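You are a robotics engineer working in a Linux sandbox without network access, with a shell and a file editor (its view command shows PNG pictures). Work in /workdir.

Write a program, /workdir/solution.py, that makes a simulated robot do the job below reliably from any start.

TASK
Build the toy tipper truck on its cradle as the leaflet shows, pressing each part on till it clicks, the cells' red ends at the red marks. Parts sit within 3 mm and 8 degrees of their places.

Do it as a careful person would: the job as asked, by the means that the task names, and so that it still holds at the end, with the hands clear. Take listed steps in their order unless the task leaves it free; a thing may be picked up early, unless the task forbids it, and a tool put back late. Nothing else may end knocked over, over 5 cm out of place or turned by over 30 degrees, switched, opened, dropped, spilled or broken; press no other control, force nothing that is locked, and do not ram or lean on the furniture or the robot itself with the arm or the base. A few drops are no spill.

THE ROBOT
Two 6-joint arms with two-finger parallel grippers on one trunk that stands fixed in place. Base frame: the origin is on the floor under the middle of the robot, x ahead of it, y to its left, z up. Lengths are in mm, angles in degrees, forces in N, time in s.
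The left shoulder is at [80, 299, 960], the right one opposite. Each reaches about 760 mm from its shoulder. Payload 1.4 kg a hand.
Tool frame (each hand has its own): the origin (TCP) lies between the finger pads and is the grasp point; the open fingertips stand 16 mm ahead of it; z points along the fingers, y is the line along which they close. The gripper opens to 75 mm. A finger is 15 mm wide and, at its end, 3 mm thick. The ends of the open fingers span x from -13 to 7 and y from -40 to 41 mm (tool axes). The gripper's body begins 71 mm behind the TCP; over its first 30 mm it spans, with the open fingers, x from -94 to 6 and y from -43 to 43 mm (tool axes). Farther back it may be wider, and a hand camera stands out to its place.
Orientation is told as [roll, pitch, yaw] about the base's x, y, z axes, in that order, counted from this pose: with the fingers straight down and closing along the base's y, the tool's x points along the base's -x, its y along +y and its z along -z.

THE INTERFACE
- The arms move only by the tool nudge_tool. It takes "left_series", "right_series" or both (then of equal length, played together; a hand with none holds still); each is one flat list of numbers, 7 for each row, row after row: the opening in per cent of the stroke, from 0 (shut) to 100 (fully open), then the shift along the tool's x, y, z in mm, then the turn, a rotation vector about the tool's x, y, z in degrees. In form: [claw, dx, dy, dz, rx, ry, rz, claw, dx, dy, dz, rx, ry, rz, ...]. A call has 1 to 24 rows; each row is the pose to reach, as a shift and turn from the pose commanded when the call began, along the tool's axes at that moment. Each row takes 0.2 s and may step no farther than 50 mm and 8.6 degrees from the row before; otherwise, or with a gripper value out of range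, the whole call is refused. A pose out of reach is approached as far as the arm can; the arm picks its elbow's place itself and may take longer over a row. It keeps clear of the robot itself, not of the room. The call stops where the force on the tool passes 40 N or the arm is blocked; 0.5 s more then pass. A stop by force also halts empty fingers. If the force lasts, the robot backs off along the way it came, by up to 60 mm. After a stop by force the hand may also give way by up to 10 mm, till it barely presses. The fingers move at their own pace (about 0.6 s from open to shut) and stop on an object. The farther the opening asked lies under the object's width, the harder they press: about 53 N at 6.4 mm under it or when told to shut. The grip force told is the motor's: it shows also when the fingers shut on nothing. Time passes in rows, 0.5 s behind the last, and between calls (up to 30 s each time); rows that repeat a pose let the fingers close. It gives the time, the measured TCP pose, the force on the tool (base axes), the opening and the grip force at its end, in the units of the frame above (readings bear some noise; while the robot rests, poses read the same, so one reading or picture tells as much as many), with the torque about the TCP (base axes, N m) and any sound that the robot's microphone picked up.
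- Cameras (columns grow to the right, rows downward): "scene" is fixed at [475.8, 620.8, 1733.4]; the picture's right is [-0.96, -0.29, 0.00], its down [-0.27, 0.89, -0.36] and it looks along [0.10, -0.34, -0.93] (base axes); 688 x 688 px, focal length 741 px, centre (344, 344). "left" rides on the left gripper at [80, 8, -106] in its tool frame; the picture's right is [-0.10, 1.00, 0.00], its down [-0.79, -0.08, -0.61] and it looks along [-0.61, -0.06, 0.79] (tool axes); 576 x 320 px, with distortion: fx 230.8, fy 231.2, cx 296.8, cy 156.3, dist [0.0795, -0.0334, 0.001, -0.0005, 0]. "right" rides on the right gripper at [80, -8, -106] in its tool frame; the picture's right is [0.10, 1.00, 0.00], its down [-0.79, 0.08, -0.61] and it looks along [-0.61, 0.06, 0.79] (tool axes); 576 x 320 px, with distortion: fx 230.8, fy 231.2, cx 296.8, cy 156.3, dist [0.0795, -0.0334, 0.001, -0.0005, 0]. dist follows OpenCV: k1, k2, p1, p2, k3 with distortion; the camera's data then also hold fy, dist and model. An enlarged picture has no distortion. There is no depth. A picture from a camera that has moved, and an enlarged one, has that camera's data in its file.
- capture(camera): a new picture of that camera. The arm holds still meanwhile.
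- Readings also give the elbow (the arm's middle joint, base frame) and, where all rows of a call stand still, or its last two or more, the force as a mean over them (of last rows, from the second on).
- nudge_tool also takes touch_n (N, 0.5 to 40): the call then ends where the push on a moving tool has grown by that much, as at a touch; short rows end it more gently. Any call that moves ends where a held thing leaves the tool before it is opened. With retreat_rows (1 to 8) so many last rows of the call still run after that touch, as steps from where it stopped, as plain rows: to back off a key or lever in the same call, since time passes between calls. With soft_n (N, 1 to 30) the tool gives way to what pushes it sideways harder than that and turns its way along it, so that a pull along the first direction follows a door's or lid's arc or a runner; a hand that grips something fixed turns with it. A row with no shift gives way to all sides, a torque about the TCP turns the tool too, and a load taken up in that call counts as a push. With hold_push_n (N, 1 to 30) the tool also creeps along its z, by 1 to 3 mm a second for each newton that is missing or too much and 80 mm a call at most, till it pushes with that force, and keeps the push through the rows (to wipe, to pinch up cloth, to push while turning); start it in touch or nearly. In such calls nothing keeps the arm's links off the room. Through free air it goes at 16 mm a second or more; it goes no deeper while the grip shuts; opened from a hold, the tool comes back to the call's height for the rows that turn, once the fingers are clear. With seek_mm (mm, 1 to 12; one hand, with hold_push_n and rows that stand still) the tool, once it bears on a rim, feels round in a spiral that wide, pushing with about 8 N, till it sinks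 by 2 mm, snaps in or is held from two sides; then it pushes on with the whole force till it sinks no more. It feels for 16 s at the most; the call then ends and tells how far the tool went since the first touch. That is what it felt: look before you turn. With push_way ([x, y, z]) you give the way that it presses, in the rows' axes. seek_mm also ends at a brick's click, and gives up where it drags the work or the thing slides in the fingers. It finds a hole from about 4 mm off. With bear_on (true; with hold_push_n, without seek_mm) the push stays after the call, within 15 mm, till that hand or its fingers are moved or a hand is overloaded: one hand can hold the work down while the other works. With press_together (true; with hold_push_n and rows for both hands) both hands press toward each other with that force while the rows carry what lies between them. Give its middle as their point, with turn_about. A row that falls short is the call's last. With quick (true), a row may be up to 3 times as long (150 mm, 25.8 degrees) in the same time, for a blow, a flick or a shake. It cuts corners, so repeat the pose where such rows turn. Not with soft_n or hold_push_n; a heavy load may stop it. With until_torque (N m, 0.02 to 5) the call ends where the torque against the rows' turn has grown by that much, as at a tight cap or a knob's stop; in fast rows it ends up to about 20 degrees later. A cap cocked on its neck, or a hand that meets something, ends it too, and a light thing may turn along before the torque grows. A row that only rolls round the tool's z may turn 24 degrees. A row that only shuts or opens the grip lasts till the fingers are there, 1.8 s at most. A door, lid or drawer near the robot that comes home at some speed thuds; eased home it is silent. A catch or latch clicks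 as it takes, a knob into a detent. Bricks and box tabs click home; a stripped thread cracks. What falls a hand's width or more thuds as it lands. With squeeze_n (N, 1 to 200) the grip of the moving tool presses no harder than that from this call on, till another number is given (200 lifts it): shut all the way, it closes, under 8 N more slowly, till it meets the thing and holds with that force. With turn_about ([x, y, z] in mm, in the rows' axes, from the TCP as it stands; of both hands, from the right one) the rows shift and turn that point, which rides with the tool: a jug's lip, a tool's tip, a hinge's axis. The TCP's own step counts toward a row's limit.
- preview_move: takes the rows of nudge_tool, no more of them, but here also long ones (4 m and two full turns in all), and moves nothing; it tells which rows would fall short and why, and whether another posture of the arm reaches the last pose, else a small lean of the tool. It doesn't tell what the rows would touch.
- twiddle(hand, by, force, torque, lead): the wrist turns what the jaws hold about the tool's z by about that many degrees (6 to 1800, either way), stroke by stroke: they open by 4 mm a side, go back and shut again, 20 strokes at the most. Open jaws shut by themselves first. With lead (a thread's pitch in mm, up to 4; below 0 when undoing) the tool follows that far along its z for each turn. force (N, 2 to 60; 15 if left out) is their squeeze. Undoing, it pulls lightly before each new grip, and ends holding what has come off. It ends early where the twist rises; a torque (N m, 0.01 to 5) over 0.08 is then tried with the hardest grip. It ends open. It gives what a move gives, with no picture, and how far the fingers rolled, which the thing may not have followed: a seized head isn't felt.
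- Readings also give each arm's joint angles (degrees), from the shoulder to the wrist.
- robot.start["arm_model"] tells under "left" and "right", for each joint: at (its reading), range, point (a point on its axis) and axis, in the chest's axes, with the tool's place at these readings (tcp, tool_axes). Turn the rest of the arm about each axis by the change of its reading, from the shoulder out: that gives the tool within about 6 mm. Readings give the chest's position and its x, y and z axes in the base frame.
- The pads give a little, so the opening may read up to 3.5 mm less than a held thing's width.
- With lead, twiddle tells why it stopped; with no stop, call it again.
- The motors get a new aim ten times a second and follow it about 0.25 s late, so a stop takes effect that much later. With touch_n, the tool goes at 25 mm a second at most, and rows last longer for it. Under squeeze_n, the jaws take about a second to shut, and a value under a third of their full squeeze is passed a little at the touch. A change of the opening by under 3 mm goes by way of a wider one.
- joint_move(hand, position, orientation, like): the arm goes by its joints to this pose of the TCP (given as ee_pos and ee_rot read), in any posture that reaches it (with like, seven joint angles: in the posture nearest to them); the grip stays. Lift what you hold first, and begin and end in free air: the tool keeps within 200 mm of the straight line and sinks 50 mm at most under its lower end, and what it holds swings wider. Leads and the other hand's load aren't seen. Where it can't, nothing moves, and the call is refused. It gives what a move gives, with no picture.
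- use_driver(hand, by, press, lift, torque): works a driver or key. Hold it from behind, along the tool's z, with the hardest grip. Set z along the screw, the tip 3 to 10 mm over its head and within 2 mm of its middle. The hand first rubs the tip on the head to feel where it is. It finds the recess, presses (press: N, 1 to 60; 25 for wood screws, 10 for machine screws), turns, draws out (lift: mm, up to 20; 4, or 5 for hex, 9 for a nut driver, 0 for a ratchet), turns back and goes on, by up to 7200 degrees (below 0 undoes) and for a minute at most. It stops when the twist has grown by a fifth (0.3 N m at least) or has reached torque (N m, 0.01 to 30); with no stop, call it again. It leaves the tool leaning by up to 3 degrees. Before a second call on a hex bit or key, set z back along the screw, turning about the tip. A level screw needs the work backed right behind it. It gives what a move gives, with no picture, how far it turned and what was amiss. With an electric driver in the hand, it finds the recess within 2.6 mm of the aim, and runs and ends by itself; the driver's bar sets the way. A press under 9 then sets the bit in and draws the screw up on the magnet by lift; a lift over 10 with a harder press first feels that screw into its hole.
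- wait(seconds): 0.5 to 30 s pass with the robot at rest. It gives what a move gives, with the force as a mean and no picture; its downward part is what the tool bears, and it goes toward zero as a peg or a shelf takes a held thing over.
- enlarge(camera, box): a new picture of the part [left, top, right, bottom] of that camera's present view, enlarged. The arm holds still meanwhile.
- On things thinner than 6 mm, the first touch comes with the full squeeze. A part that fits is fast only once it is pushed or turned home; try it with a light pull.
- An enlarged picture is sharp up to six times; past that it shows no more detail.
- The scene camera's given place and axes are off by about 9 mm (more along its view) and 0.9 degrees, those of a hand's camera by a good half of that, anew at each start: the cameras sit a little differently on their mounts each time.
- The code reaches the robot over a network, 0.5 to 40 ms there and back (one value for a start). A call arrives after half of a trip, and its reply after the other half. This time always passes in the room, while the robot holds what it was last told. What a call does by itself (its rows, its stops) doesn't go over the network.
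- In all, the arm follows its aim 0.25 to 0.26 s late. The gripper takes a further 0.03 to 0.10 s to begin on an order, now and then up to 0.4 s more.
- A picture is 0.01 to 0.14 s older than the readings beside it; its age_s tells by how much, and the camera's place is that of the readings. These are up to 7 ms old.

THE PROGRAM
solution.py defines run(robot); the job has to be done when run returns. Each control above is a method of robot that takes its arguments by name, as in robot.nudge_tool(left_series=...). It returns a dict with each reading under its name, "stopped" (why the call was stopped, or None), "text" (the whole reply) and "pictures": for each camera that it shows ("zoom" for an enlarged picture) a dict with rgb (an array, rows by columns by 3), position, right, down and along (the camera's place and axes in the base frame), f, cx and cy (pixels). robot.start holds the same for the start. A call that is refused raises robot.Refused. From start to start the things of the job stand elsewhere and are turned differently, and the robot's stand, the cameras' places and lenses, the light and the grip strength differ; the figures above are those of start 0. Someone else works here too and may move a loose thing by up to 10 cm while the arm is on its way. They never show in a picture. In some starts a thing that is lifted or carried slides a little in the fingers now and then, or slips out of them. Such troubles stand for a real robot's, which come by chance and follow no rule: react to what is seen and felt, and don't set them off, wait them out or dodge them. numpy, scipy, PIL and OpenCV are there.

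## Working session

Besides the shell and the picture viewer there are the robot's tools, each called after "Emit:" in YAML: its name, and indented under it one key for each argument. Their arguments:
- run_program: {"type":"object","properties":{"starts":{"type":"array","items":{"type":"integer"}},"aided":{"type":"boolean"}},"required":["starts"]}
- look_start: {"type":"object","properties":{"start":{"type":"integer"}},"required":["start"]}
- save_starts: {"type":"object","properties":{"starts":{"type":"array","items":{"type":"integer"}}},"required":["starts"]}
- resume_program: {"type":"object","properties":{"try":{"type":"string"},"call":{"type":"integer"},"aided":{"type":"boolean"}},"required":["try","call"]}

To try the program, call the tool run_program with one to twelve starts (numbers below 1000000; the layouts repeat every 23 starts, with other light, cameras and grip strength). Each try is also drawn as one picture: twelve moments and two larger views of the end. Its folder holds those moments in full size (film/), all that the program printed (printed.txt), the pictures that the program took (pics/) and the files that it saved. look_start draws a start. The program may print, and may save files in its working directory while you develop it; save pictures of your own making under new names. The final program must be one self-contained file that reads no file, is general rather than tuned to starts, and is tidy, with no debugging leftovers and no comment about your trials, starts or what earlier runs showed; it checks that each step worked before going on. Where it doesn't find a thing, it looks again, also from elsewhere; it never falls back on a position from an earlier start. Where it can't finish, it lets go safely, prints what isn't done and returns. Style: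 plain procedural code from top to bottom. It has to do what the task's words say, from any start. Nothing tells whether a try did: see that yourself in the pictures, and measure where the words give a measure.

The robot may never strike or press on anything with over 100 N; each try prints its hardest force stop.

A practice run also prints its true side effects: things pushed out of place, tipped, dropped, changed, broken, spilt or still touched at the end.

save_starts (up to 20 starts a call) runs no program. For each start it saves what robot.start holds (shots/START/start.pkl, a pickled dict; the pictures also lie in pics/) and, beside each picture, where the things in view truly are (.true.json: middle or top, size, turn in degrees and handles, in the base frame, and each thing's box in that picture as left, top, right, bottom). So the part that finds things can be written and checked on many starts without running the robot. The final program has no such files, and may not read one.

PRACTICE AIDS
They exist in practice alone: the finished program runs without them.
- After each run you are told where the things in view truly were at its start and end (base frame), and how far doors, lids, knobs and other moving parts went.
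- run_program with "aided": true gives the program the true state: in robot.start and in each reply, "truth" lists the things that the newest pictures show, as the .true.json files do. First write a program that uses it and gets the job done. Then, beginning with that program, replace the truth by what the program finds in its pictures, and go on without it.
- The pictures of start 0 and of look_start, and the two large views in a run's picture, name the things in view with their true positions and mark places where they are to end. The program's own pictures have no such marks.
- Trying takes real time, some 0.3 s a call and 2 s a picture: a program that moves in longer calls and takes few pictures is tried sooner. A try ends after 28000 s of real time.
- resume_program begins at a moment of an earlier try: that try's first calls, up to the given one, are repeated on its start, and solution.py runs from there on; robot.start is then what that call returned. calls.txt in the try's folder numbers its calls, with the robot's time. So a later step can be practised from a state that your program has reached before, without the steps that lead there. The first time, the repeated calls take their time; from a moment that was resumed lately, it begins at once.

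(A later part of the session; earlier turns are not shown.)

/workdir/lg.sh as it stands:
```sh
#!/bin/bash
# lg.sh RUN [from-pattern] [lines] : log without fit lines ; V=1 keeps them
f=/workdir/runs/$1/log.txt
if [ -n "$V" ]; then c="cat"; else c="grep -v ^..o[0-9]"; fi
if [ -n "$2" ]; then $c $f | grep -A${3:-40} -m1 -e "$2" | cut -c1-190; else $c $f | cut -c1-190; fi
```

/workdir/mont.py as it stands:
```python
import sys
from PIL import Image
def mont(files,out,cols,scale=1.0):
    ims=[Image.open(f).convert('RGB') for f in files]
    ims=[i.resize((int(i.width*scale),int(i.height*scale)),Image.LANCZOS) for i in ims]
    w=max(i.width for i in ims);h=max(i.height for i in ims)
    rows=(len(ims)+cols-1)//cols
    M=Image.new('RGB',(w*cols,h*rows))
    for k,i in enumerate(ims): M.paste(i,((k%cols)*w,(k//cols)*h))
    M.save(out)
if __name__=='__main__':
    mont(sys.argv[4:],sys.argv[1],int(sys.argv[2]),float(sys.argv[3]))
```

```bash
cd /workdir; ./lg.sh 041_start13 "CK ready" 12 | cut -c1-200;  V=1 ./lg.sh 041_start13 "CK cell2" 100 | cut -c1-170
```

```text
== CK ready call 39 clock 53.3 real 122
 choose_grip[43] chassis at [  7.2 -79.4  17. ] h 5 up [0. 0. 1.]: N [50. -0.  8.] az 180 tilt 30 lie None 
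chassis: the chassis isn't where it was
 changes [7103, 2994]
 spot_fallen[56] ['0.80 [ -34. -110.   17.] [0. 0. 1.]', '0.67 [ -31. -110.   17.] [0. 0. 1.]']
 look_over N [ -26.9 -128.1   66.1] az 92 tilt 25
 spot_fallen[63] ['0.80 [ -34. -110.   17.] [0. 0. 1.]', '0.80 [ -34. -110.   17.] [0. 0. 1.]']
 make_sure[63] 1.81 [ -34. -109.   17.] up [0. 0. 1.] 25s
  SEEK[63] chassis lost False at [ -34.1 -109.4   17. ] up [0. 0. 1.] h 6 56s TRUE []
== CK seek63 call 63 clock 98.9 real 202
 choose_grip[63] chassis at [ -34.1 -109.4   17. ] h 6 up [0. 0. 1.]: N [50. -0.  8.] az 180 tilt 30 lie None 
 grasp[72] True width 53.3 in hand [-1.   0.  -0.4  0.   0.3 -0. ] q [ 13.1  44.5  92.8  27.  117.2  60.7] 30s
 offer[87] 13 calls aside [0. 0. 0.] miss [-0.1 -0.   0.6 -0.1 -0.   0.1] q [ 22.8  56.3  57.9  51.7 118.1  64.8] 36s
== CK cell2 call 273 clock 413.2 real 734
 choose_grip[277] cover at [-197.6 -167.5    9.8] h -101 up [0. 0. 1.]: N [0.  1.1 8.9] az -90 tilt 45 lie (0, 0) 
  o102 locate share 0.41 n 329 d [-7.4  4.9 -0.7  0.4  2.4 -1.8] 0.4s
  o103 locate share 0.51 n 430 d [ 2.  -0.7  0.3 -0.7 -1.2  3.6] 0.4s
  o104 locate share 0.51 n 421 d [-0.7 -0.6  0.  -0.1  0.3  0. ] 0.4s
cover: the fingers didn't close on the cover
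 choose_grip[292] cover at [-203.7 -163.9    9.8] h -100 up [ 0. -0.  1.]: N [0.  0.2 8.8] az -90 tilt 51 lie (0, 0) 
  o105 locate share 0.37 n 375 d [-8.3  2.2 -1.4 -0.7  1.4  1.3] 0.4s
  o106 locate share 0.44 n 396 d [-8.7 -0.9  0.7  0.7 -2.9  2.8] 0.5s
  o107 locate share 0.49 n 436 d [ 3.8  3.  -1.   0.2  1.5 -2.5] 0.4s
  o108 locate share 0.52 n 446 d [ 6.  -1.4  1.2 -0.  -0.8  1.7] 0.4s
  o109 locate share 0.48 n 450 d [ 6.9 -3.5  0.3  0.2  0.2 -2.9] 0.4s
cover: the fingers didn't close on the cover
 choose_grip[315] cover at [-204.  -164.5    9.8] h -99 up [ 0. -0.  1.]: N [0.  1.1 8.9] az -90 tilt 45 lie (0, 0) 
  o110 locate share 0.49 n 341 d [-3.1  4.6 -1.   0.3  2.   1.7] 0.4s
  o111 locate share 0.54 n 398 d [-6.7  4.  -0.7 -0.5 -1.6  4. ] 0.4s
  o112 locate share 0.53 n 427 d [ 1.9 -2.3 -1.2 -0.   0.4 -0.7] 0.4s
  o113 locate share 0.54 n 415 d [-2.2 -0.1 -2.2 -0.2 -0.1  0.8] 0.4s
  o114 locate share 0.51 n 422 d [ 0.5  1.1 -1.4  0.1  0.2 -0. ] 0.4s
 grasp[331] True width 54.4 in hand [-0.9  0.  -1.2  0.  -0.2  0. ] q [ -8.   58.1  76.4   3.  114.5  24.5] 24s
  o115 locate share 0.46 n 509 d [0.5 0.6 0.4 0.1 0.3 0.2] 0.3s
  o116 locate share 0.51 n 472 d [-6.8  0.6  3.2  1.2  9.4 -0.6] 0.4s
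  o117 locate share 0.50 n 506 d [-0.3 -0.9  0.1 -0.   0.  -0.1] 0.3s
  o118 locate share 0.52 n 508 d [-0.5 -1.4  0.2 -0.1 -0.  -0.6] 0.3s
 go_in[342] off [ 0.2 -0.4  0. ] 
 press[343] F [ 0.  0. -2.] off [-0.  -0.9 -0.8 -0.2  0.   0.2] read [-0.8 -0.4  4.1] 
 set_down[346] (0, 0) tool N [  45.6 -180.1   48.6] az 54 tilt 44 32s
 choose_grip[346] cover at [  46.8 -181.2    9.8] h 144 up [0. 0. 1.]: N [-6.  0.  9.] az -0 tilt 38 lie None 
  o119 locate share 0.49 n 238 d [-11.2  -3.8  -1.6  -0.8  -1.   -3.7] 0.3s
  o120 locate share 0.55 n 343 d [ 6.7 -9.2  2.6 -0.3 -0.9 -1.3] 0.4s
  o121 locate share 0.53 n 305 d [ 0.3 -1.4  3.2 -0.8  0.2  2. ] 0.4s
 grasp[360] True width 56.7 in hand [-1.2  0.  -1.1  0.   0.4  0. ] q [  4.   21.7 139.3 -18.3  94.8   7.2] 29s
  o122 locate share 0.51 n 374 d [-0.6  0.   0.1 -0.2  0.4 -0.4] 0.2s
  o123 locate share 0.53 n 373 d [-0.9  0.4 -0.1 -0.1  0.4 -0.8] 0.3s
  o124 locate_hand share 0.39 n 1309 d [ 1.1 -0.4  0.4 -0.1 -0.3 -0.2] 0.4s
  o125 locate_hand share 0.40 n 1309 d [ 1.  -0.5  0.4 -0.  -0.3 -0.3] 0.3s
  o126 locate_truck share 0.39 n 1218 d [ 0.  0. -0.  0. -0. -0.] 0.2s
  o127 locate share 0.46 n 279 d [-0.1 -0.  -0.  -0.1  0.1 -0.1] 0.2s
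  o128 locate share 0.48 n 276 d [-0.4  0.  -0.1  0.   0.1 -0.6] 0.3s
  o129 locate_hand share 0.38 n 1274 d [-0. -0.  0.  0. -0. -0.] 0.3s
  o130 locate_hand share 0.38 n 1273 d [-0.  -0.   0.   0.1 -0.1 -0. ] 0.3s
  o131 locate_truck share 0.38 n 1187 d [-0. -0.  0.  0. -0. -0.] 0.2s
  o132 locate share 0.47 n 283 d [-0.1 -0.  -0.1  0.1  0.  -0.1] 0.2s
  o133 locate share 0.48 n 283 d [-0.4  0.  -0.1  0.2  0.  -0.5] 0.3s
  o134 locate_hand share 0.43 n 1112 d [-1.6 -0.4 -0.9 -0.   0.1  0.1] 0.2s
  o135 locate_truck share 0.43 n 1062 d [-0.   0.1 -0.   0.  -0.  -0.1] 0.2s
  o136 locate share 0.46 n 303 d [-0.   0.  -0.   0.1  0.1 -0.1] 0.2s
  o137 locate share 0.46 n 302 d [-0.5  0.  -0.1  0.2  0.2 -0.5] 0.3s
  o138 locate_hand share 0.41 n 1292 d [-0.3 -0.1 -1.1 -0.  -0.   0.1] 0.3s
  o139 locate_hand share 0.41 n 1294 d [-0.4 -0.1 -1.1 -0.  -0.   0.1] 0.3s
  o140 locate_truck share 0.42 n 1211 d [-0. -0.  0. -0.  0.  0.] 0.2s
  o141 locate share 0.46 n 296 d [-0.   0.   0.  -0.   0.  -0.1] 0.2s
  o142 locate share 0.46 n 295 d [-0.3  0.  -0.1  0.   0.1 -0.4] 0.3s
  o143 locate_hand share 0.44 n 1181 d [-0.8 -0.6  0.1 -0.  -0.   0.1] 0.3s
  o144 locate_truck share 0.44 n 1114 d [-0. -0. -0. -0.  0.  0.] 0.2s
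  o145 locate share 0.47 n 306 d [-0.   0.   0.   0.   0.2 -0.1] 0.2s
  o146 locate share 0.47 n 306 d [-0.1  0.  -0.   0.1  0.2 -0.2] 0.3s
  o147 locate_hand share 0.41 n 1306 d [ 0.2  0.3 -0.3  0.  -0.1 -0. ] 0.3s
  o148 locate_hand share 0.42 n 1307 d [ 0.2  0.3 -0.4  0.  -0.1 -0. ] 0.3s
  o149 locate_truck share 0.41 n 1233 d [-0.  0. -0.  0. -0. -0.] 0.2s
 offer[393] 31 calls aside [0. 0. 0.] miss [ 1.4  1.8 -7.1  0.4 -1.3 -0.2] q [ 21.8  55.9  57.1  48.8 126.1  62.8] 121s
 go_in[394] off [-1.1 -0.4 20.2] 
 press[395] F [ 0.   0.  -3.3] off [-0.6 -0.3  1.9 -0.4  1.8  0.2] read [ 2.8 -0.5  8.7] 
 press[396] F [ 0.   0.  -6.6] off [-0.1 -0.3  0.3 -0.4  1.6  0.1] read [ 3.5 -0.7 12.2] 
 press_home[396] clicked False read [ 3.5 -0.7 12.2] 
  o150 locate share 0.46 n 235 d [-0.  -0.   0.1  0.1  0.2 -0. ] 0.2s
  o151 locate share 0.46 n 235 d [-0.2 -0.   0.1  0.1  0.2 -0.2] 0.3s
  o152 how_far_out share 0.39 n 1116 d [ 1.  -0.4 -1.8 -0.1 -0.3 -0.1] 0.3s
 how_far_out[397] 21.9 
  o153 locate share 0.48 n 298 d [-0.   0.  -0.   0.1  0.2 -0. ] 0.2s
  o154 locate share 0.48 n 295 d [-0.1  0.  -0.   0.1  0.2 -0.1] 0.3s
  o155 locate_hand share 0.41 n 1296 d [ 0.  -0.4  0.7 -0.1  0.  -0. ] 0.3s
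  o156 locate_hand share 0.42 n 1300 d [ 0.1 -0.4  0.7 -0.1 -0.  -0. ] 0.3s
  o157 locate_truck share 0.42 n 1229 d [ 0. -0.  0. -0.  0.  0.] 0.2s
  o158 locate share 0.48 n 290 d [ 0.   0.  -0.  -0.   0.2 -0.1] 0.2s
  o159 locate share 0.48 n 289 d [ 0.   0.  -0.  -0.   0.2 -0.1] 0.3s
  o160 locate_hand share 0.41 n 1226 d [ 0.   0.4 -0.5  0.  -0.  -0. ] 0.3s
  o161 locate_hand share 0.42 n 1233 d [-0.1  0.4 -0.6  0.  -0.2 -0.1] 0.3s
  o162 locate_truck share 0.41 n 1158 d [-0.  0. -0.  0. -0. -0.] 0.2s
  o163 locate share 0.48 n 296 d [-0.  -0.   0.   0.1  0.1 -0. ] 0.2s
  o164 locate share 0.48 n 295 d [-0.  -0.   0.   0.1  0.1 -0. ] 0.3s
  o165 locate_hand share 0.43 n 1114 d [ 0.8  0.7 -0.   0.1  0.1 -0. ] 0.2s
  o166 locate_truck share 0.42 n 1068 d [ 0.  -0.   0.  -0.   0.   0.1] 0.2s
 offer[412] 14 calls aside [ 1.2 -0.   0. ] miss [-0.4  0.7 -3.1  0.5 -0.1  0.1] q [ 21.7  57.2  55.   50.8 124.5  63.1] 62s
 go_in[413] off [-0.1 -0.8 17.2] 
 press[414] F [ 0.   0.  -3.3] off [ 0.5 -1.1  1.4 -0.5  0.8 -0.3] read [ 1.9 -2.   7.4] 
 press[415] F [ 0.   0.  -6.6] off [ 0.9 -1.1  0.4 -0.4  0.5 -0.4] read [ 1.4 -1.2 11.8] 
 press_home[415] clicked False read [ 1.4 -1.2 11.8] 
  o167 locate share 0.43 n 233 d [-0.   0.   0.  -0.1 -0.1 -0.1] 0.2s
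  o168 locate share 0.44 n 233 d [-0.1  0.   0.  -0.1 -0.1 -0.1] 0.2s
  o169 how_far_out share 0.42 n 1094 d [ 0.6 -1.2 -1.9 -0.  -0.1 -0. ] 0.2s
 how_far_out[416] 18.1 
  o170 locate share 0.47 n 311 d [-0.1  0.  -0.   0.1  0.1 -0. ] 0.2s
  o171 locate share 0.47 n 310 d [-0.3 -0.  -0.1  0.1  0.1 -0.1] 0.3s
  o172 locate_hand share 0.42 n 1315 d [-0.8 -0.5  2.1  0.1  0.1  0.1] 0.3s
  o173 locate_hand share 0.42 n 1315 d [-0.7 -0.5  2.1  0.1  0.1  0.1] 0.3s
  o174 locate_truck share 0.42 n 1239 d [ 0. -0.  0. -0.  0.  0.] 0.2s
  o175 locate share 0.46 n 289 d [-0.   0.  -0.  -0.1  0.  -0.1] 0.2s
  o176 locate share 0.45 n 288 d [ 0.3 -0.  -0.2  0.1  0.5  0. ] 0.3s
  o177 locate_hand share 0.41 n 1209 d [ 0.2 -0.3 -1.9 -0.1 -0.1 -0. ] 0.3s
  o178 locate_hand share 0.41 n 1212 d [ 0.1 -0.3 -1.9 -0.2 -0.1 -0. ] 0.3s
```

```bash
cd /workdir; wc -l src/*.py; ls; ls dev; cat lg.sh m.sh
```

```text
   73 src/0_head.py
   99 src/1_shapes.py
  199 src/2_parts.py
  267 src/3_see.py
  195 src/4_arm.py
  149 src/5_look.py
  264 src/6_plan.py
  276 src/7_survey.py
  385 src/8_job.py
   64 src/9_run.py
 1971 total
build.py
dev
lg.sh
m.sh
mont.py
pics
runs
shots
solution.py
src
start0
v
P.json
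b1.py
b2.py
b3.py
ba.py
base0.py
cal0.py
cams0.pkl
d1.py
d2.py
dd.py
e1.py
e1x.py
e2.py
e3.py
ed.py
f.pkl
f1.py
g.py
geo.py
h0.pkl
h0.py
h1.pkl
h1.py
h10.pkl
h2.pkl
h2.py
h3.py
h4.py
h4a.txt
h4b.txt
h5.py
h6.py
j.pkl
j0.py
j1.py
j2.py
j3.py
j_old.pkl
kin0.py
lay.pkl
models.py
o1.py
o1.txt
o2.py
o3.py
plans.py
pm.py
r.py
r1.py
sh.py
sm.py
t1.py
w1.py
wrap.py
x1.py
x2.py
x3.py
#!/bin/bash
# lg.sh RUN [from-pattern] [lines] : log without fit lines ; V=1 keeps them
f=/workdir/runs/$1/log.txt
if [ -n "$V" ]; then c="cat"; else c="grep -v ^..o[0-9]"; fi
if [ -n "$2" ]; then $c $f | grep -A${3:-40} -m1 -e "$2" | cut -c1-190; else $c $f | cut -c1-190; fi
#!/bin/bash
# m.sh RUN cols scale files...
r=$1;c=$2;s=$3;shift 3;fs=();for f in "$@"; do fs+=($(ls /workdir/runs/$r/$f*.jpg)); done
python3 /workdir/mont.py /workdir/v/a.png $c $s "${fs[@]}"
```

```bash
cd /workdir; cat src/0_head.py src/1_shapes.py src/2_parts.py
```

```text
"""Builds the toy tipper truck on its cradle with the left arm.

Lengths are in mm and angles in degrees. Places are told in the cradle's frame: the origin lies on the
table under the cradle's middle, x points to the truck's front, y to the leaflet and z up.
"""
import re
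from contextlib import suppress
from itertools import product
from types import SimpleNamespace

import cv2
import numpy as np
from scipy.spatial import ConvexHull, cKDTree
from scipy.spatial.transform import Rotation

# ---------------------------------------------------------------- poses (4 x 4 matrices)


def shift(x=0.0, y=0.0, z=0.0):
    pose = np.eye(4)
    pose[:3, 3] = x, y, z
    return pose


def turn(x=0.0, y=0.0, z=0.0):
    pose = np.eye(4)
    pose[:3, :3] = Rotation.from_euler("xyz", [x, y, z], degrees=True).as_matrix()
    return pose


def from_axes(origin, *axes):
    pose = shift(*origin)
    pose[:3, :3] = Rotation.from_matrix(np.transpose(axes)).as_matrix()
    return pose


def from_six(six):
    """Pose from a shift and a rotation vector."""
    pose = shift(*six[:3])
    pose[:3, :3] = cv2.Rodrigues(np.radians(np.array(six[3:], float)))[0]
    return pose


def to_six(pose):
    return np.concatenate([pose[..., :3, 3], Rotation.from_matrix(pose[..., :3, :3]).as_rotvec(degrees=True)], -1)


def inv(pose):
    return np.linalg.inv(pose)


def apply(pose, points):
    places = pose[:3, 3] if pose.ndim == 2 else pose[:, None, :3, 3]
    return np.asarray(points, float) @ np.swapaxes(pose[..., :3, :3], -1, -2) + places


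def gap(goal, pose):
    """The shift and the turn that take a pose to a goal, along the axes that both are told in."""
    return np.concatenate([(goal - pose)[..., :3, 3], to_six(goal @ inv(pose))[..., 3:]], -1)


def heading(pose):
    return np.degrees(np.arctan2(pose[1, 0], pose[0, 0]))


def wrap(angle, period=360):
    return (angle + period / 2) % period - period / 2


def length(vector):
    return np.linalg.norm(vector, axis=-1)


# ---------------------------------------------------------------- shapes: lists of convex solids


def box(x0, x1, y0, y1, z0, z1, bevel=0.0):
    cuts = bevel * (1 - np.eye(3)) if bevel else np.zeros((1, 3))
    return np.array([(x, y, z) for a, b, c in cuts for x in (x0 + a, x1 - a)
                     for y in (y0 + b, y1 - b) for z in (z0 + c, z1 - c)], float)


def prism(axis, a0, a1, outline):
    """An outline in the two other coordinates, drawn out along an axis."""
    return np.array([np.insert(np.array(p, float), axis, a) for a in (a0, a1) for p in outline])


def round_bar(axis, centre, *rings):
    """A solid of revolution; each ring is (place along the axis, radius)."""
    angles = np.arange(20) * np.pi / 10
    circle = np.c_[np.cos(angles), np.sin(angles)] * 1.008
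    return np.vstack([np.insert(centre + r * circle, axis, a, 1) for a, r in rings])


def mirrored(*solids, by=(1, -1, 1)):
    return list(solids) + [s * by for s in solids]


def shape(solids):
    """Edges with the normals of their two faces, and the bounding planes of each solid."""
    ends, normals, planes, first = [], [], [], 0
    for points in solids:
        hull = ConvexHull(points)
        for face, neighbours in enumerate(hull.neighbors):
            for corner, other in enumerate(neighbours):
                pair = hull.equations[[face, other], :3]
                if face < other and pair[0] @ pair[1] < 0.9999:
                    ends.append(np.delete(hull.simplices[face], corner) + first)
                    normals.append(pair)
        planes.append(np.unique(hull.equations.round(4), axis=0))
        first += len(points)
    return SimpleNamespace(solids=solids, corners=np.vstack(solids), ends=np.array(ends),
                           normals=np.array(normals), planes=planes)


def skin(solids, spacing):
    """Points about that far apart on the surfaces of solids."""
    points = []
    for solid in solids:
        for corners in solid[ConvexHull(solid).simplices]:
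            steps = int(1.5 * length(corners - np.roll(corners, 1, 0)).max() / spacing) + 1
            a, b = np.triu_indices(steps + 1)
            points.append(np.c_[a, b - a, steps - b] @ corners / steps)
    points = np.vstack(list(solids) + points)
    return points[np.unique((points // spacing).astype(int), axis=0, return_index=True)[1]]


def distance(points, form, most):
    """How far points lie outside a shape (below 0: inside), told up to a greatest distance."""
    result = np.full(points.shape[:-1], float(most))
    near = ((points > form.corners.min(0) - most) & (points < form.corners.max(0) + most)).all(-1)
    points, least = points[near], result[near]
    for solid, planes in zip(form.solids, form.planes):
        outside = length(np.maximum(solid.min(0) - points, points - solid.max(0)).clip(0))
        some = np.flatnonzero(outside <= least.clip(0))
        apart = (points[some] @ planes[:, :3].T + planes[:, 3]).max(1)
        least[some] = np.minimum(least[some], np.where(apart > 0, np.maximum(apart, outside[some]), apart))
    result[near] = least
    return result


def edge_points(form, eye, spacing):
    """Points on the creases and outlines that face the eye, and the directions of their edges."""
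    a, b = form.corners[form.ends.T]
    front = np.einsum("eki,ei->ek", form.normals, eye - a) > 0
    crease = np.einsum("ei,ei->e", form.normals[:, 0], form.normals[:, 1]) < 0.9
    shown = np.flatnonzero((front[:, 0] != front[:, 1]) | (crease & front[:, 0]))
    span = length(np.cross(b - a, eye - a)) / length(eye - (a + b) / 2) ** 2
    count = np.minimum(span[shown] / spacing + shown * 0.618 % 1, 200).astype(int)
    edges = np.repeat(shown, count)
    order = np.arange(len(edges)) - np.repeat(np.cumsum(count) - count, count)
    along = (b - a)[edges]
    return a[edges] + along * ((order + 0.5) / np.repeat(count, count))[:, None], along / length(along)[:, None]


def hidden(points, eye, form):
    """Which points a shape hides from the eye, all in the shape's frame."""
    result = np.zeros(len(points), bool)
    rays = eye - points
    for solid, planes in zip(form.solids, form.planes):
        middle = solid.mean(0)
        near = length(np.cross(rays, middle - points)) < length(solid - middle).max() * length(rays)
        near = np.flatnonzero(near & ~result)
        depth = points[near] @ planes[:, :3].T + planes[:, 3] + 0.08
        rate = rays[near] @ planes[:, :3].T
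        cross = -depth / np.where(abs(rate) < 1e-9, 1e-9, rate)
        enter = np.where(rate <= -1e-9, cross, 0).max(1, initial=0)
        leave = np.where(rate > -1e-9, cross, 1).min(1, initial=1)
        result[near] = enter < leave
    return result


# ---------------------------------------------------------------- the things of the job


def cradle_solids():
    end_lip = prism(1, -20, 20, [(90.6, 40), (90.6, 43.6), (92.5, 45.8), (97.4, 45.8), (97.4, 40)])
    side_lip = prism(0, -30.1, 30.1, [(28.1, 39.2), (28.1, 44.2), (29.6, 46.9), (33.2, 46.9), (33.2, 39.2)])
    block = box(-97.4, 97.4, -26, 26, -2, 40, 1)
    block[:, 2] = block[:, 2].clip(0)
    return ([block] + mirrored(end_lip, box(97.4, 119, -11.9, 11.9, 0, 2.8), by=(-1, 1, 1))
            + mirrored(side_lip, box(-30.1, 30.1, 25, 33.2, 0, 39.2)))


def bay_solids():
    """One half of the battery bay: an end wall with its red mark and contacts, a plus sign and ribs."""
    ribs = [prism(0, 15, 21.1, [(10.6 + s * 4.3, 3), (10.6 + s * 4.3, 9.8), (10.6 + s * 9.4, 15), (10.6 + s * 9.4, 3)])
            for s in (1, -1)]
    return [box(26, 29, -19.7, 19.7, 3, 20.8), box(25.9, 29.1, -17.6, -3.6, 20.8, 21.4),
            box(6, 13, -11.3, -9.9, 8.9, 9.1), box(8.8, 10.2, -14.1, -7.1, 8.9, 9.1)
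            ] + mirrored(box(25.7, 26, 6.5, 14.7, 11.8, 20.1), *ribs)


def chassis_solids():
    def wall(x0, x1, notch0, notch1):
        return prism(1, 24, 27, [(x0, 3), (x0, 18 - 4 * notch0), (x0 + 2.5 * notch0, 18),
                                 (x1 - 2.5 * notch1, 18), (x1, 18 - 4 * notch1), (x1, 3)])

    def post(x, y, top):
        return [round_bar(2, (x, y), (3, 3.65), (top, 3.65)),
                round_bar(2, (x, y), (top, 2.2), (top + 4.8, 2.2), (top + 6, 1))]

    def guide(x0, x1, y):
        return prism(0, x0, x1, [(y, 3), (y, 8), (y + 2, 11), (y + 2.5, 11), (y + 2.5, 3)])

    solids = [box(-90, 90, -26.8, 26.8, 0, 3), box(90, 96.1, -29, 29, 7, 16, 1)]
    solids += mirrored(box(87, 90, -24, 24, 3, 18), by=(-1, 1, 1))
    solids += mirrored(wall(-90, -64, 0, 1), wall(-60, -44, 1, 0), wall(42, 58, 0, 1), wall(62, 90, 1, 0),
                       box(-44, 42, 24, 27, 3, 11.8), box(-64, -60, 24, 27, 3, 8.2), box(58, 62, 24, 27, 3, 8.2),
                       guide(52, 57, 15.5), guide(63, 68, 15.5), guide(-74.3, -67, 13.7), guide(-57.2, -52, 13.7),
                       box(-11, 31.8, 6.9, 14.3, 3, 8.9), *post(-23, 19, 28))
    solids += post(-82, 0, 28) + post(46, 0, 18) + post(80, 0, 18)
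    return solids + [solid + [10.5, 0, 0] for solid in mirrored(*bay_solids(), by=(-1, -1, 1))]


def axle_solids():
    return [box(-7.9, 7.9, -15, 15, 0, 14, 1.2), round_bar(1, (0, 7), (-38.6, 1.45), (38.6, 1.45))]


def gearbox_solids():
    motor = round_bar(0, (0, 13.5), (10, 9.2), (35, 9.2))
    motor[:, 2] = motor[:, 2].clip(6.6, 20.4)
    return [box(-13, 10, -13, 13, 0, 23.2, 1.2), box(10, 24.2, -10.8, 10.8, 0, 2.8), motor,
            round_bar(1, (0, 7), (-13.3, 4.1), (13.3, 4.1)), round_bar(1, (0, 7), (-38.6, 1.45), (38.6, 1.45))]


def cell_solids():
    return [round_bar(0, (0, 0), (x0, r), (x1, r)) for x0, x1, r in ((-25, 12, 6.96), (12, 23.4, 6.96), (23.4, 25, 2.45))]


def cover_solids():
    tongue = prism(0, -25, 25, [(21.2, 17.4), (21.2, 0), (21.7, 0), (23.5, 3), (23.5, 17.4)])
    return [box(-29, 29, -27, 27, 17.4, 19.7)] + mirrored(box(-29, 29, 23.5, 27, 4.8, 17.4), tongue)


def wheel_solids():
    """The hole is in the face toward +y; the other face shows a rim and a hub."""
    return [round_bar(1, (0, 0), (-y0, r), (y1, r))
            for y0, y1, r in ((7.87, 7.87, 21.8), (7.97, 7.97, 12.92), (8.1, 0, 11), (8.2, 0, 4.3), (0, 8.1, 2.7))]


def cab_solids():
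    body = prism(1, -26, 26, [(-24, 6.1), (-24, 49.9), (15.2, 49.9), (23, 25.8), (23, 6.1)])
    window = prism(1, 26, 26.2, [(-17, 29.1), (-17, 44.9), (12, 44.9), (17, 29.1)])
    windscreen = prism(1, -22, 22, [(22, 28.8), (16.5, 45.8), (16.7, 45.8), (22.2, 28.8)])
    peg = round_bar(2, (-5, 0), (49.9, 2.4), (54.8, 2.4), (55.8, 1.4))
    return [body, peg, windscreen, box(23, 23.3, -11, 11, 9.8, 21.8)] + mirrored(window, box(-24, 23, 23.5, 26, 0, 6.1))


def bed_solids():
    side = prism(1, 25.9, 29, [(-60.8, 6.6), (-60.8, 26), (43, 41.8), (60.8, 41.8), (60.8, 6.6)])
    sockets = [round_bar(2, place, (0, 4.3), (6.8, 4.3)) for place in ((-52, 0), (7, -19), (7, 19))]
    return [box(-58.1, 58.1, -25.9, 25.9, 6.8, 9.4), box(58.1, 61, -28.8, 28.8, 6.6, 41.8),
            box(-61, -58.1, -28.8, 28.8, 6.6, 26)] + mirrored(side, box(52, 55, 14, 22, 0, 6.8)) + sockets


def beacon_solids():
    """The thin disc stands for the hole underneath."""
    return [round_bar(2, (0, 0), (0.1, 8), (11.8, 8), (15.8, 6.5)), round_bar(2, (0, 0), (0, 2.7), (1, 2.7))]


def finger_solids(width):
    tip = [(6.5, -0.1, 16), (6.5, 2.9, 16), (-6.5, -0.1, 14.5), (-6.5, 2.4, 14.5)]
    knee = [(6.9, 0.8, -11.3), (6.9, 7.45, -11.3), (-29.1, 0.8, -11.3), (-29.1, 3.8, -11.3)]
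    root = [(7, 3.15, -49.2), (7, 23.25, -49.2), (-62.3, 3.15, -49.2), (-62.3, 6.2, -49.2)]
    return mirrored(*(np.array(ring) + [0, width / 2, 0] for ring in (tip + knee, knee + root)))


def carriage_solids(width):
    return mirrored(box(-65, 7.5, width / 2 + 2, width / 2 + 27, -70, -49))


def kind(solids, spots, rest=0.0, period=360):
    """spots: coloured points, the first one over the origin. rest: the origin's height as the thing
    lies ready. period: the turn about z after which it looks the same."""
    form = shape(solids)
    low, high = form.corners.min(0), form.corners.max(0)
    return SimpleNamespace(form=form, skin=skin(solids, 5), spots=spots, rest=rest, period=period,
                           low=low, high=high, middle=(low + high) / 2)


def patch(colour, xs, ys, *zs):
    return [(colour, (x, y, z)) for x in xs for y in ys for z in zs]


KINDS = dict(
    cradle=kind(cradle_solids(), patch("cream", (0, -85, 85), (0, -18, 18), 40), period=180),
    chassis=kind(chassis_solids(), patch("dark", (0, -78, -45, 70), (0, -16, 16), 10)
                 + patch("light", (93,), (-22, -8, 8, 22), 16)),
    axle=kind(axle_solids(), patch("light", (0, -4, 4), (0, -10, 10), 14), period=180),
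    gearbox=kind(gearbox_solids(), patch("dark", (0, -7), (0, -7, 7), 23) + patch("light", (16, 22), (-2, 2), 20)),
    cell=kind(cell_solids(), patch("green", (0, -10, -18), (0,), 4) + patch("red", (17, 20), (0,), 4), rest=12.5),
    cover=kind(cover_solids(), patch("white", (0, -23, 23), (0, -21, 21), 20), period=180),
    wheel=kind(wheel_solids(), patch("black", (0,), (0, -3, 3), 21) + patch("black", (-14, 14), (-3, 3), 16)
               + patch("yellow", (-6, 6), (-8, 8), -3, 3), rest=27.5),
    cab=kind(cab_solids(), patch("yellow", (0, -18, 10), (0, -20, 20), 50) + patch("dark", (20,), (-12, 0, 12), 38)
             + patch("yellow", (-24,), (-12, 0, 12), 38)),
    bed=kind(bed_solids(), patch("red", (0, -50, 50), (0, -20, 20), 22)),
    beacon=kind(beacon_solids(), patch("orange", (0, -4, 4), (0, -4, 4), 12), period=1),
    holder=kind([box(-48, 48, -32, 32, 0, 5.5)], []),
)
PARTS = ["chassis", "axle", "gearbox"] + 2 * ["cell"] + ["cover"] + 4 * ["wheel"] + ["cab", "bed", "beacon"]

# How things may come to lie when they fall, as turns about x and y, and the axes that the round ones have.
UPRIGHT = (0, 0)
LIES = dict(axle=[(0, 90)], gearbox=[(0, -90), (0, 180)], cover=[(0, 90), (90, 0), (0, 180)],
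            wheel=[(90, 0), (-90, 0)], cab=[(0, -90), (0, 99), (90, 0), (-90, 0), (0, 180)],
            bed=[(0, 90), (90, 0), (-90, 0), (0, 171)], beacon=[(0, 90), (0, 180)])
AXES = dict(cell=0, wheel=1, beacon=2)

# Where they can be held however they lie: the axis that the fingers close along, the width and the place.
HANDLES = dict(chassis=[(1, 54, (0, 0, 8))], axle=[(1, 30, (0, 0, 7))], cell=[(1, 14, (0, 0, 0))],
               gearbox=[(1, 26, (-1, 0, 8)), (1, 26, (-1, 0, 15))],
               wheel=[(0, 44, (0, y, 0)) for y in (0, -5, 5, -9, 9)] + [(1, 16, (0, 0, 12))],
               cover=[(1, 54, (0, 0, 11)), (0, 58, (0, 0, 17))], cab=[(1, 52, (-2, 0, 28)), (0, 47, (0, 0, 18))],
               bed=[(1, 58, (20, 0, 20)), (0, 3, (59.5, 0, 36))], beacon=[(1, 16, (0, 0, 7))])

# Ranges of hue, saturation and value, in pictures that are balanced to give the cradle its own colour.
CRADLE_COLOUR = np.array([220, 215, 160])
COLOURS = dict(cream=(25, 95, 0.1, 0.6, 0.4, 1), yellow=(32, 62, 0.45, 1, 0.25, 1), orange=(8, 38, 0.5, 1, 0.35, 1),
               red=(-25, 14, 0.4, 1, 0.2, 1), green=(95, 175, 0.25, 1, 0.12, 1), white=(-60, 300, 0, 0.25, 0.55, 1),
               light=(-60, 300, 0, 0.26, 0.48, 1), dark=(-60, 300, 0, 0.15, 0, 0.45), black=(-60, 300, 0, 0.2, 0, 0.28))


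def lying(name, lie):
    """The pose of a thing that lies in this way on the table, with its middle over the origin."""
    pose = turn(*lie) @ shift(*-KINDS[name].middle)
    return shift(z=-apply(pose, KINDS[name].form.corners)[:, 2].min()) @ pose


def lie_of(thing):
    return max([UPRIGHT] + LIES.get(thing.name, []), key=lambda lie: turn(*lie)[2, :3] @ thing.pose[2, :3])


def better_lies(name, lie):
    """The ways to lie that are nearer to upright than this one, the nearest first."""
    return [other for other in [UPRIGHT] + LIES.get(name, []) if turn(*other)[2, 2] > turn(*lie)[2, 2] + 0.5]


def fallen(name):
    """A kind with spots that tell it however it lies: some that show its colours, and some that show a change."""
    result = SimpleNamespace(**vars(KINDS[name]))
    some = result.middle + 0.8 * (np.random.default_rng(0).permutation(result.skin)[:40] - result.middle)
    colours = " ".join(sorted({colour for colour, _ in result.spots}))
    result.spots = [(colours, spot) for spot in [result.middle, *some]]
    if name == "cell":
        result.spots = 5 * KINDS[name].spots
    if name == "gearbox":
        result.spots += 5 * (patch("light", (16, 22), (-2, 2), 20) + patch("dark", (16, 22), (-2, 2), 1.4))
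    if name == "wheel":
        result.spots = [(colour, spot) for colour, radius in (("black", 18), ("yellow", 8))
                        for spot in round_bar(1, (0, 0), (-7, radius), (7, radius))[::2]]
    result.spots = result.spots + [("change", spot) for spot in some]
    return result


def on_end(name, pose):
    """Whether it is a round thing whose axis stands upright."""
    return name in AXES and abs(pose[2, AXES[name]]) > 0.97


def spun(name, angle):
    """A turn about a round thing's own axis."""
    return from_six(angle * np.eye(6)[3 + AXES.get(name, 0)])


def freedom(name, shifts, turns):
    """A spread along and about a thing's own axes; a round one's spin can't be seen."""
    return [shifts] * 3 + [turns * (axis != AXES.get(name)) for axis in range(3)]
```

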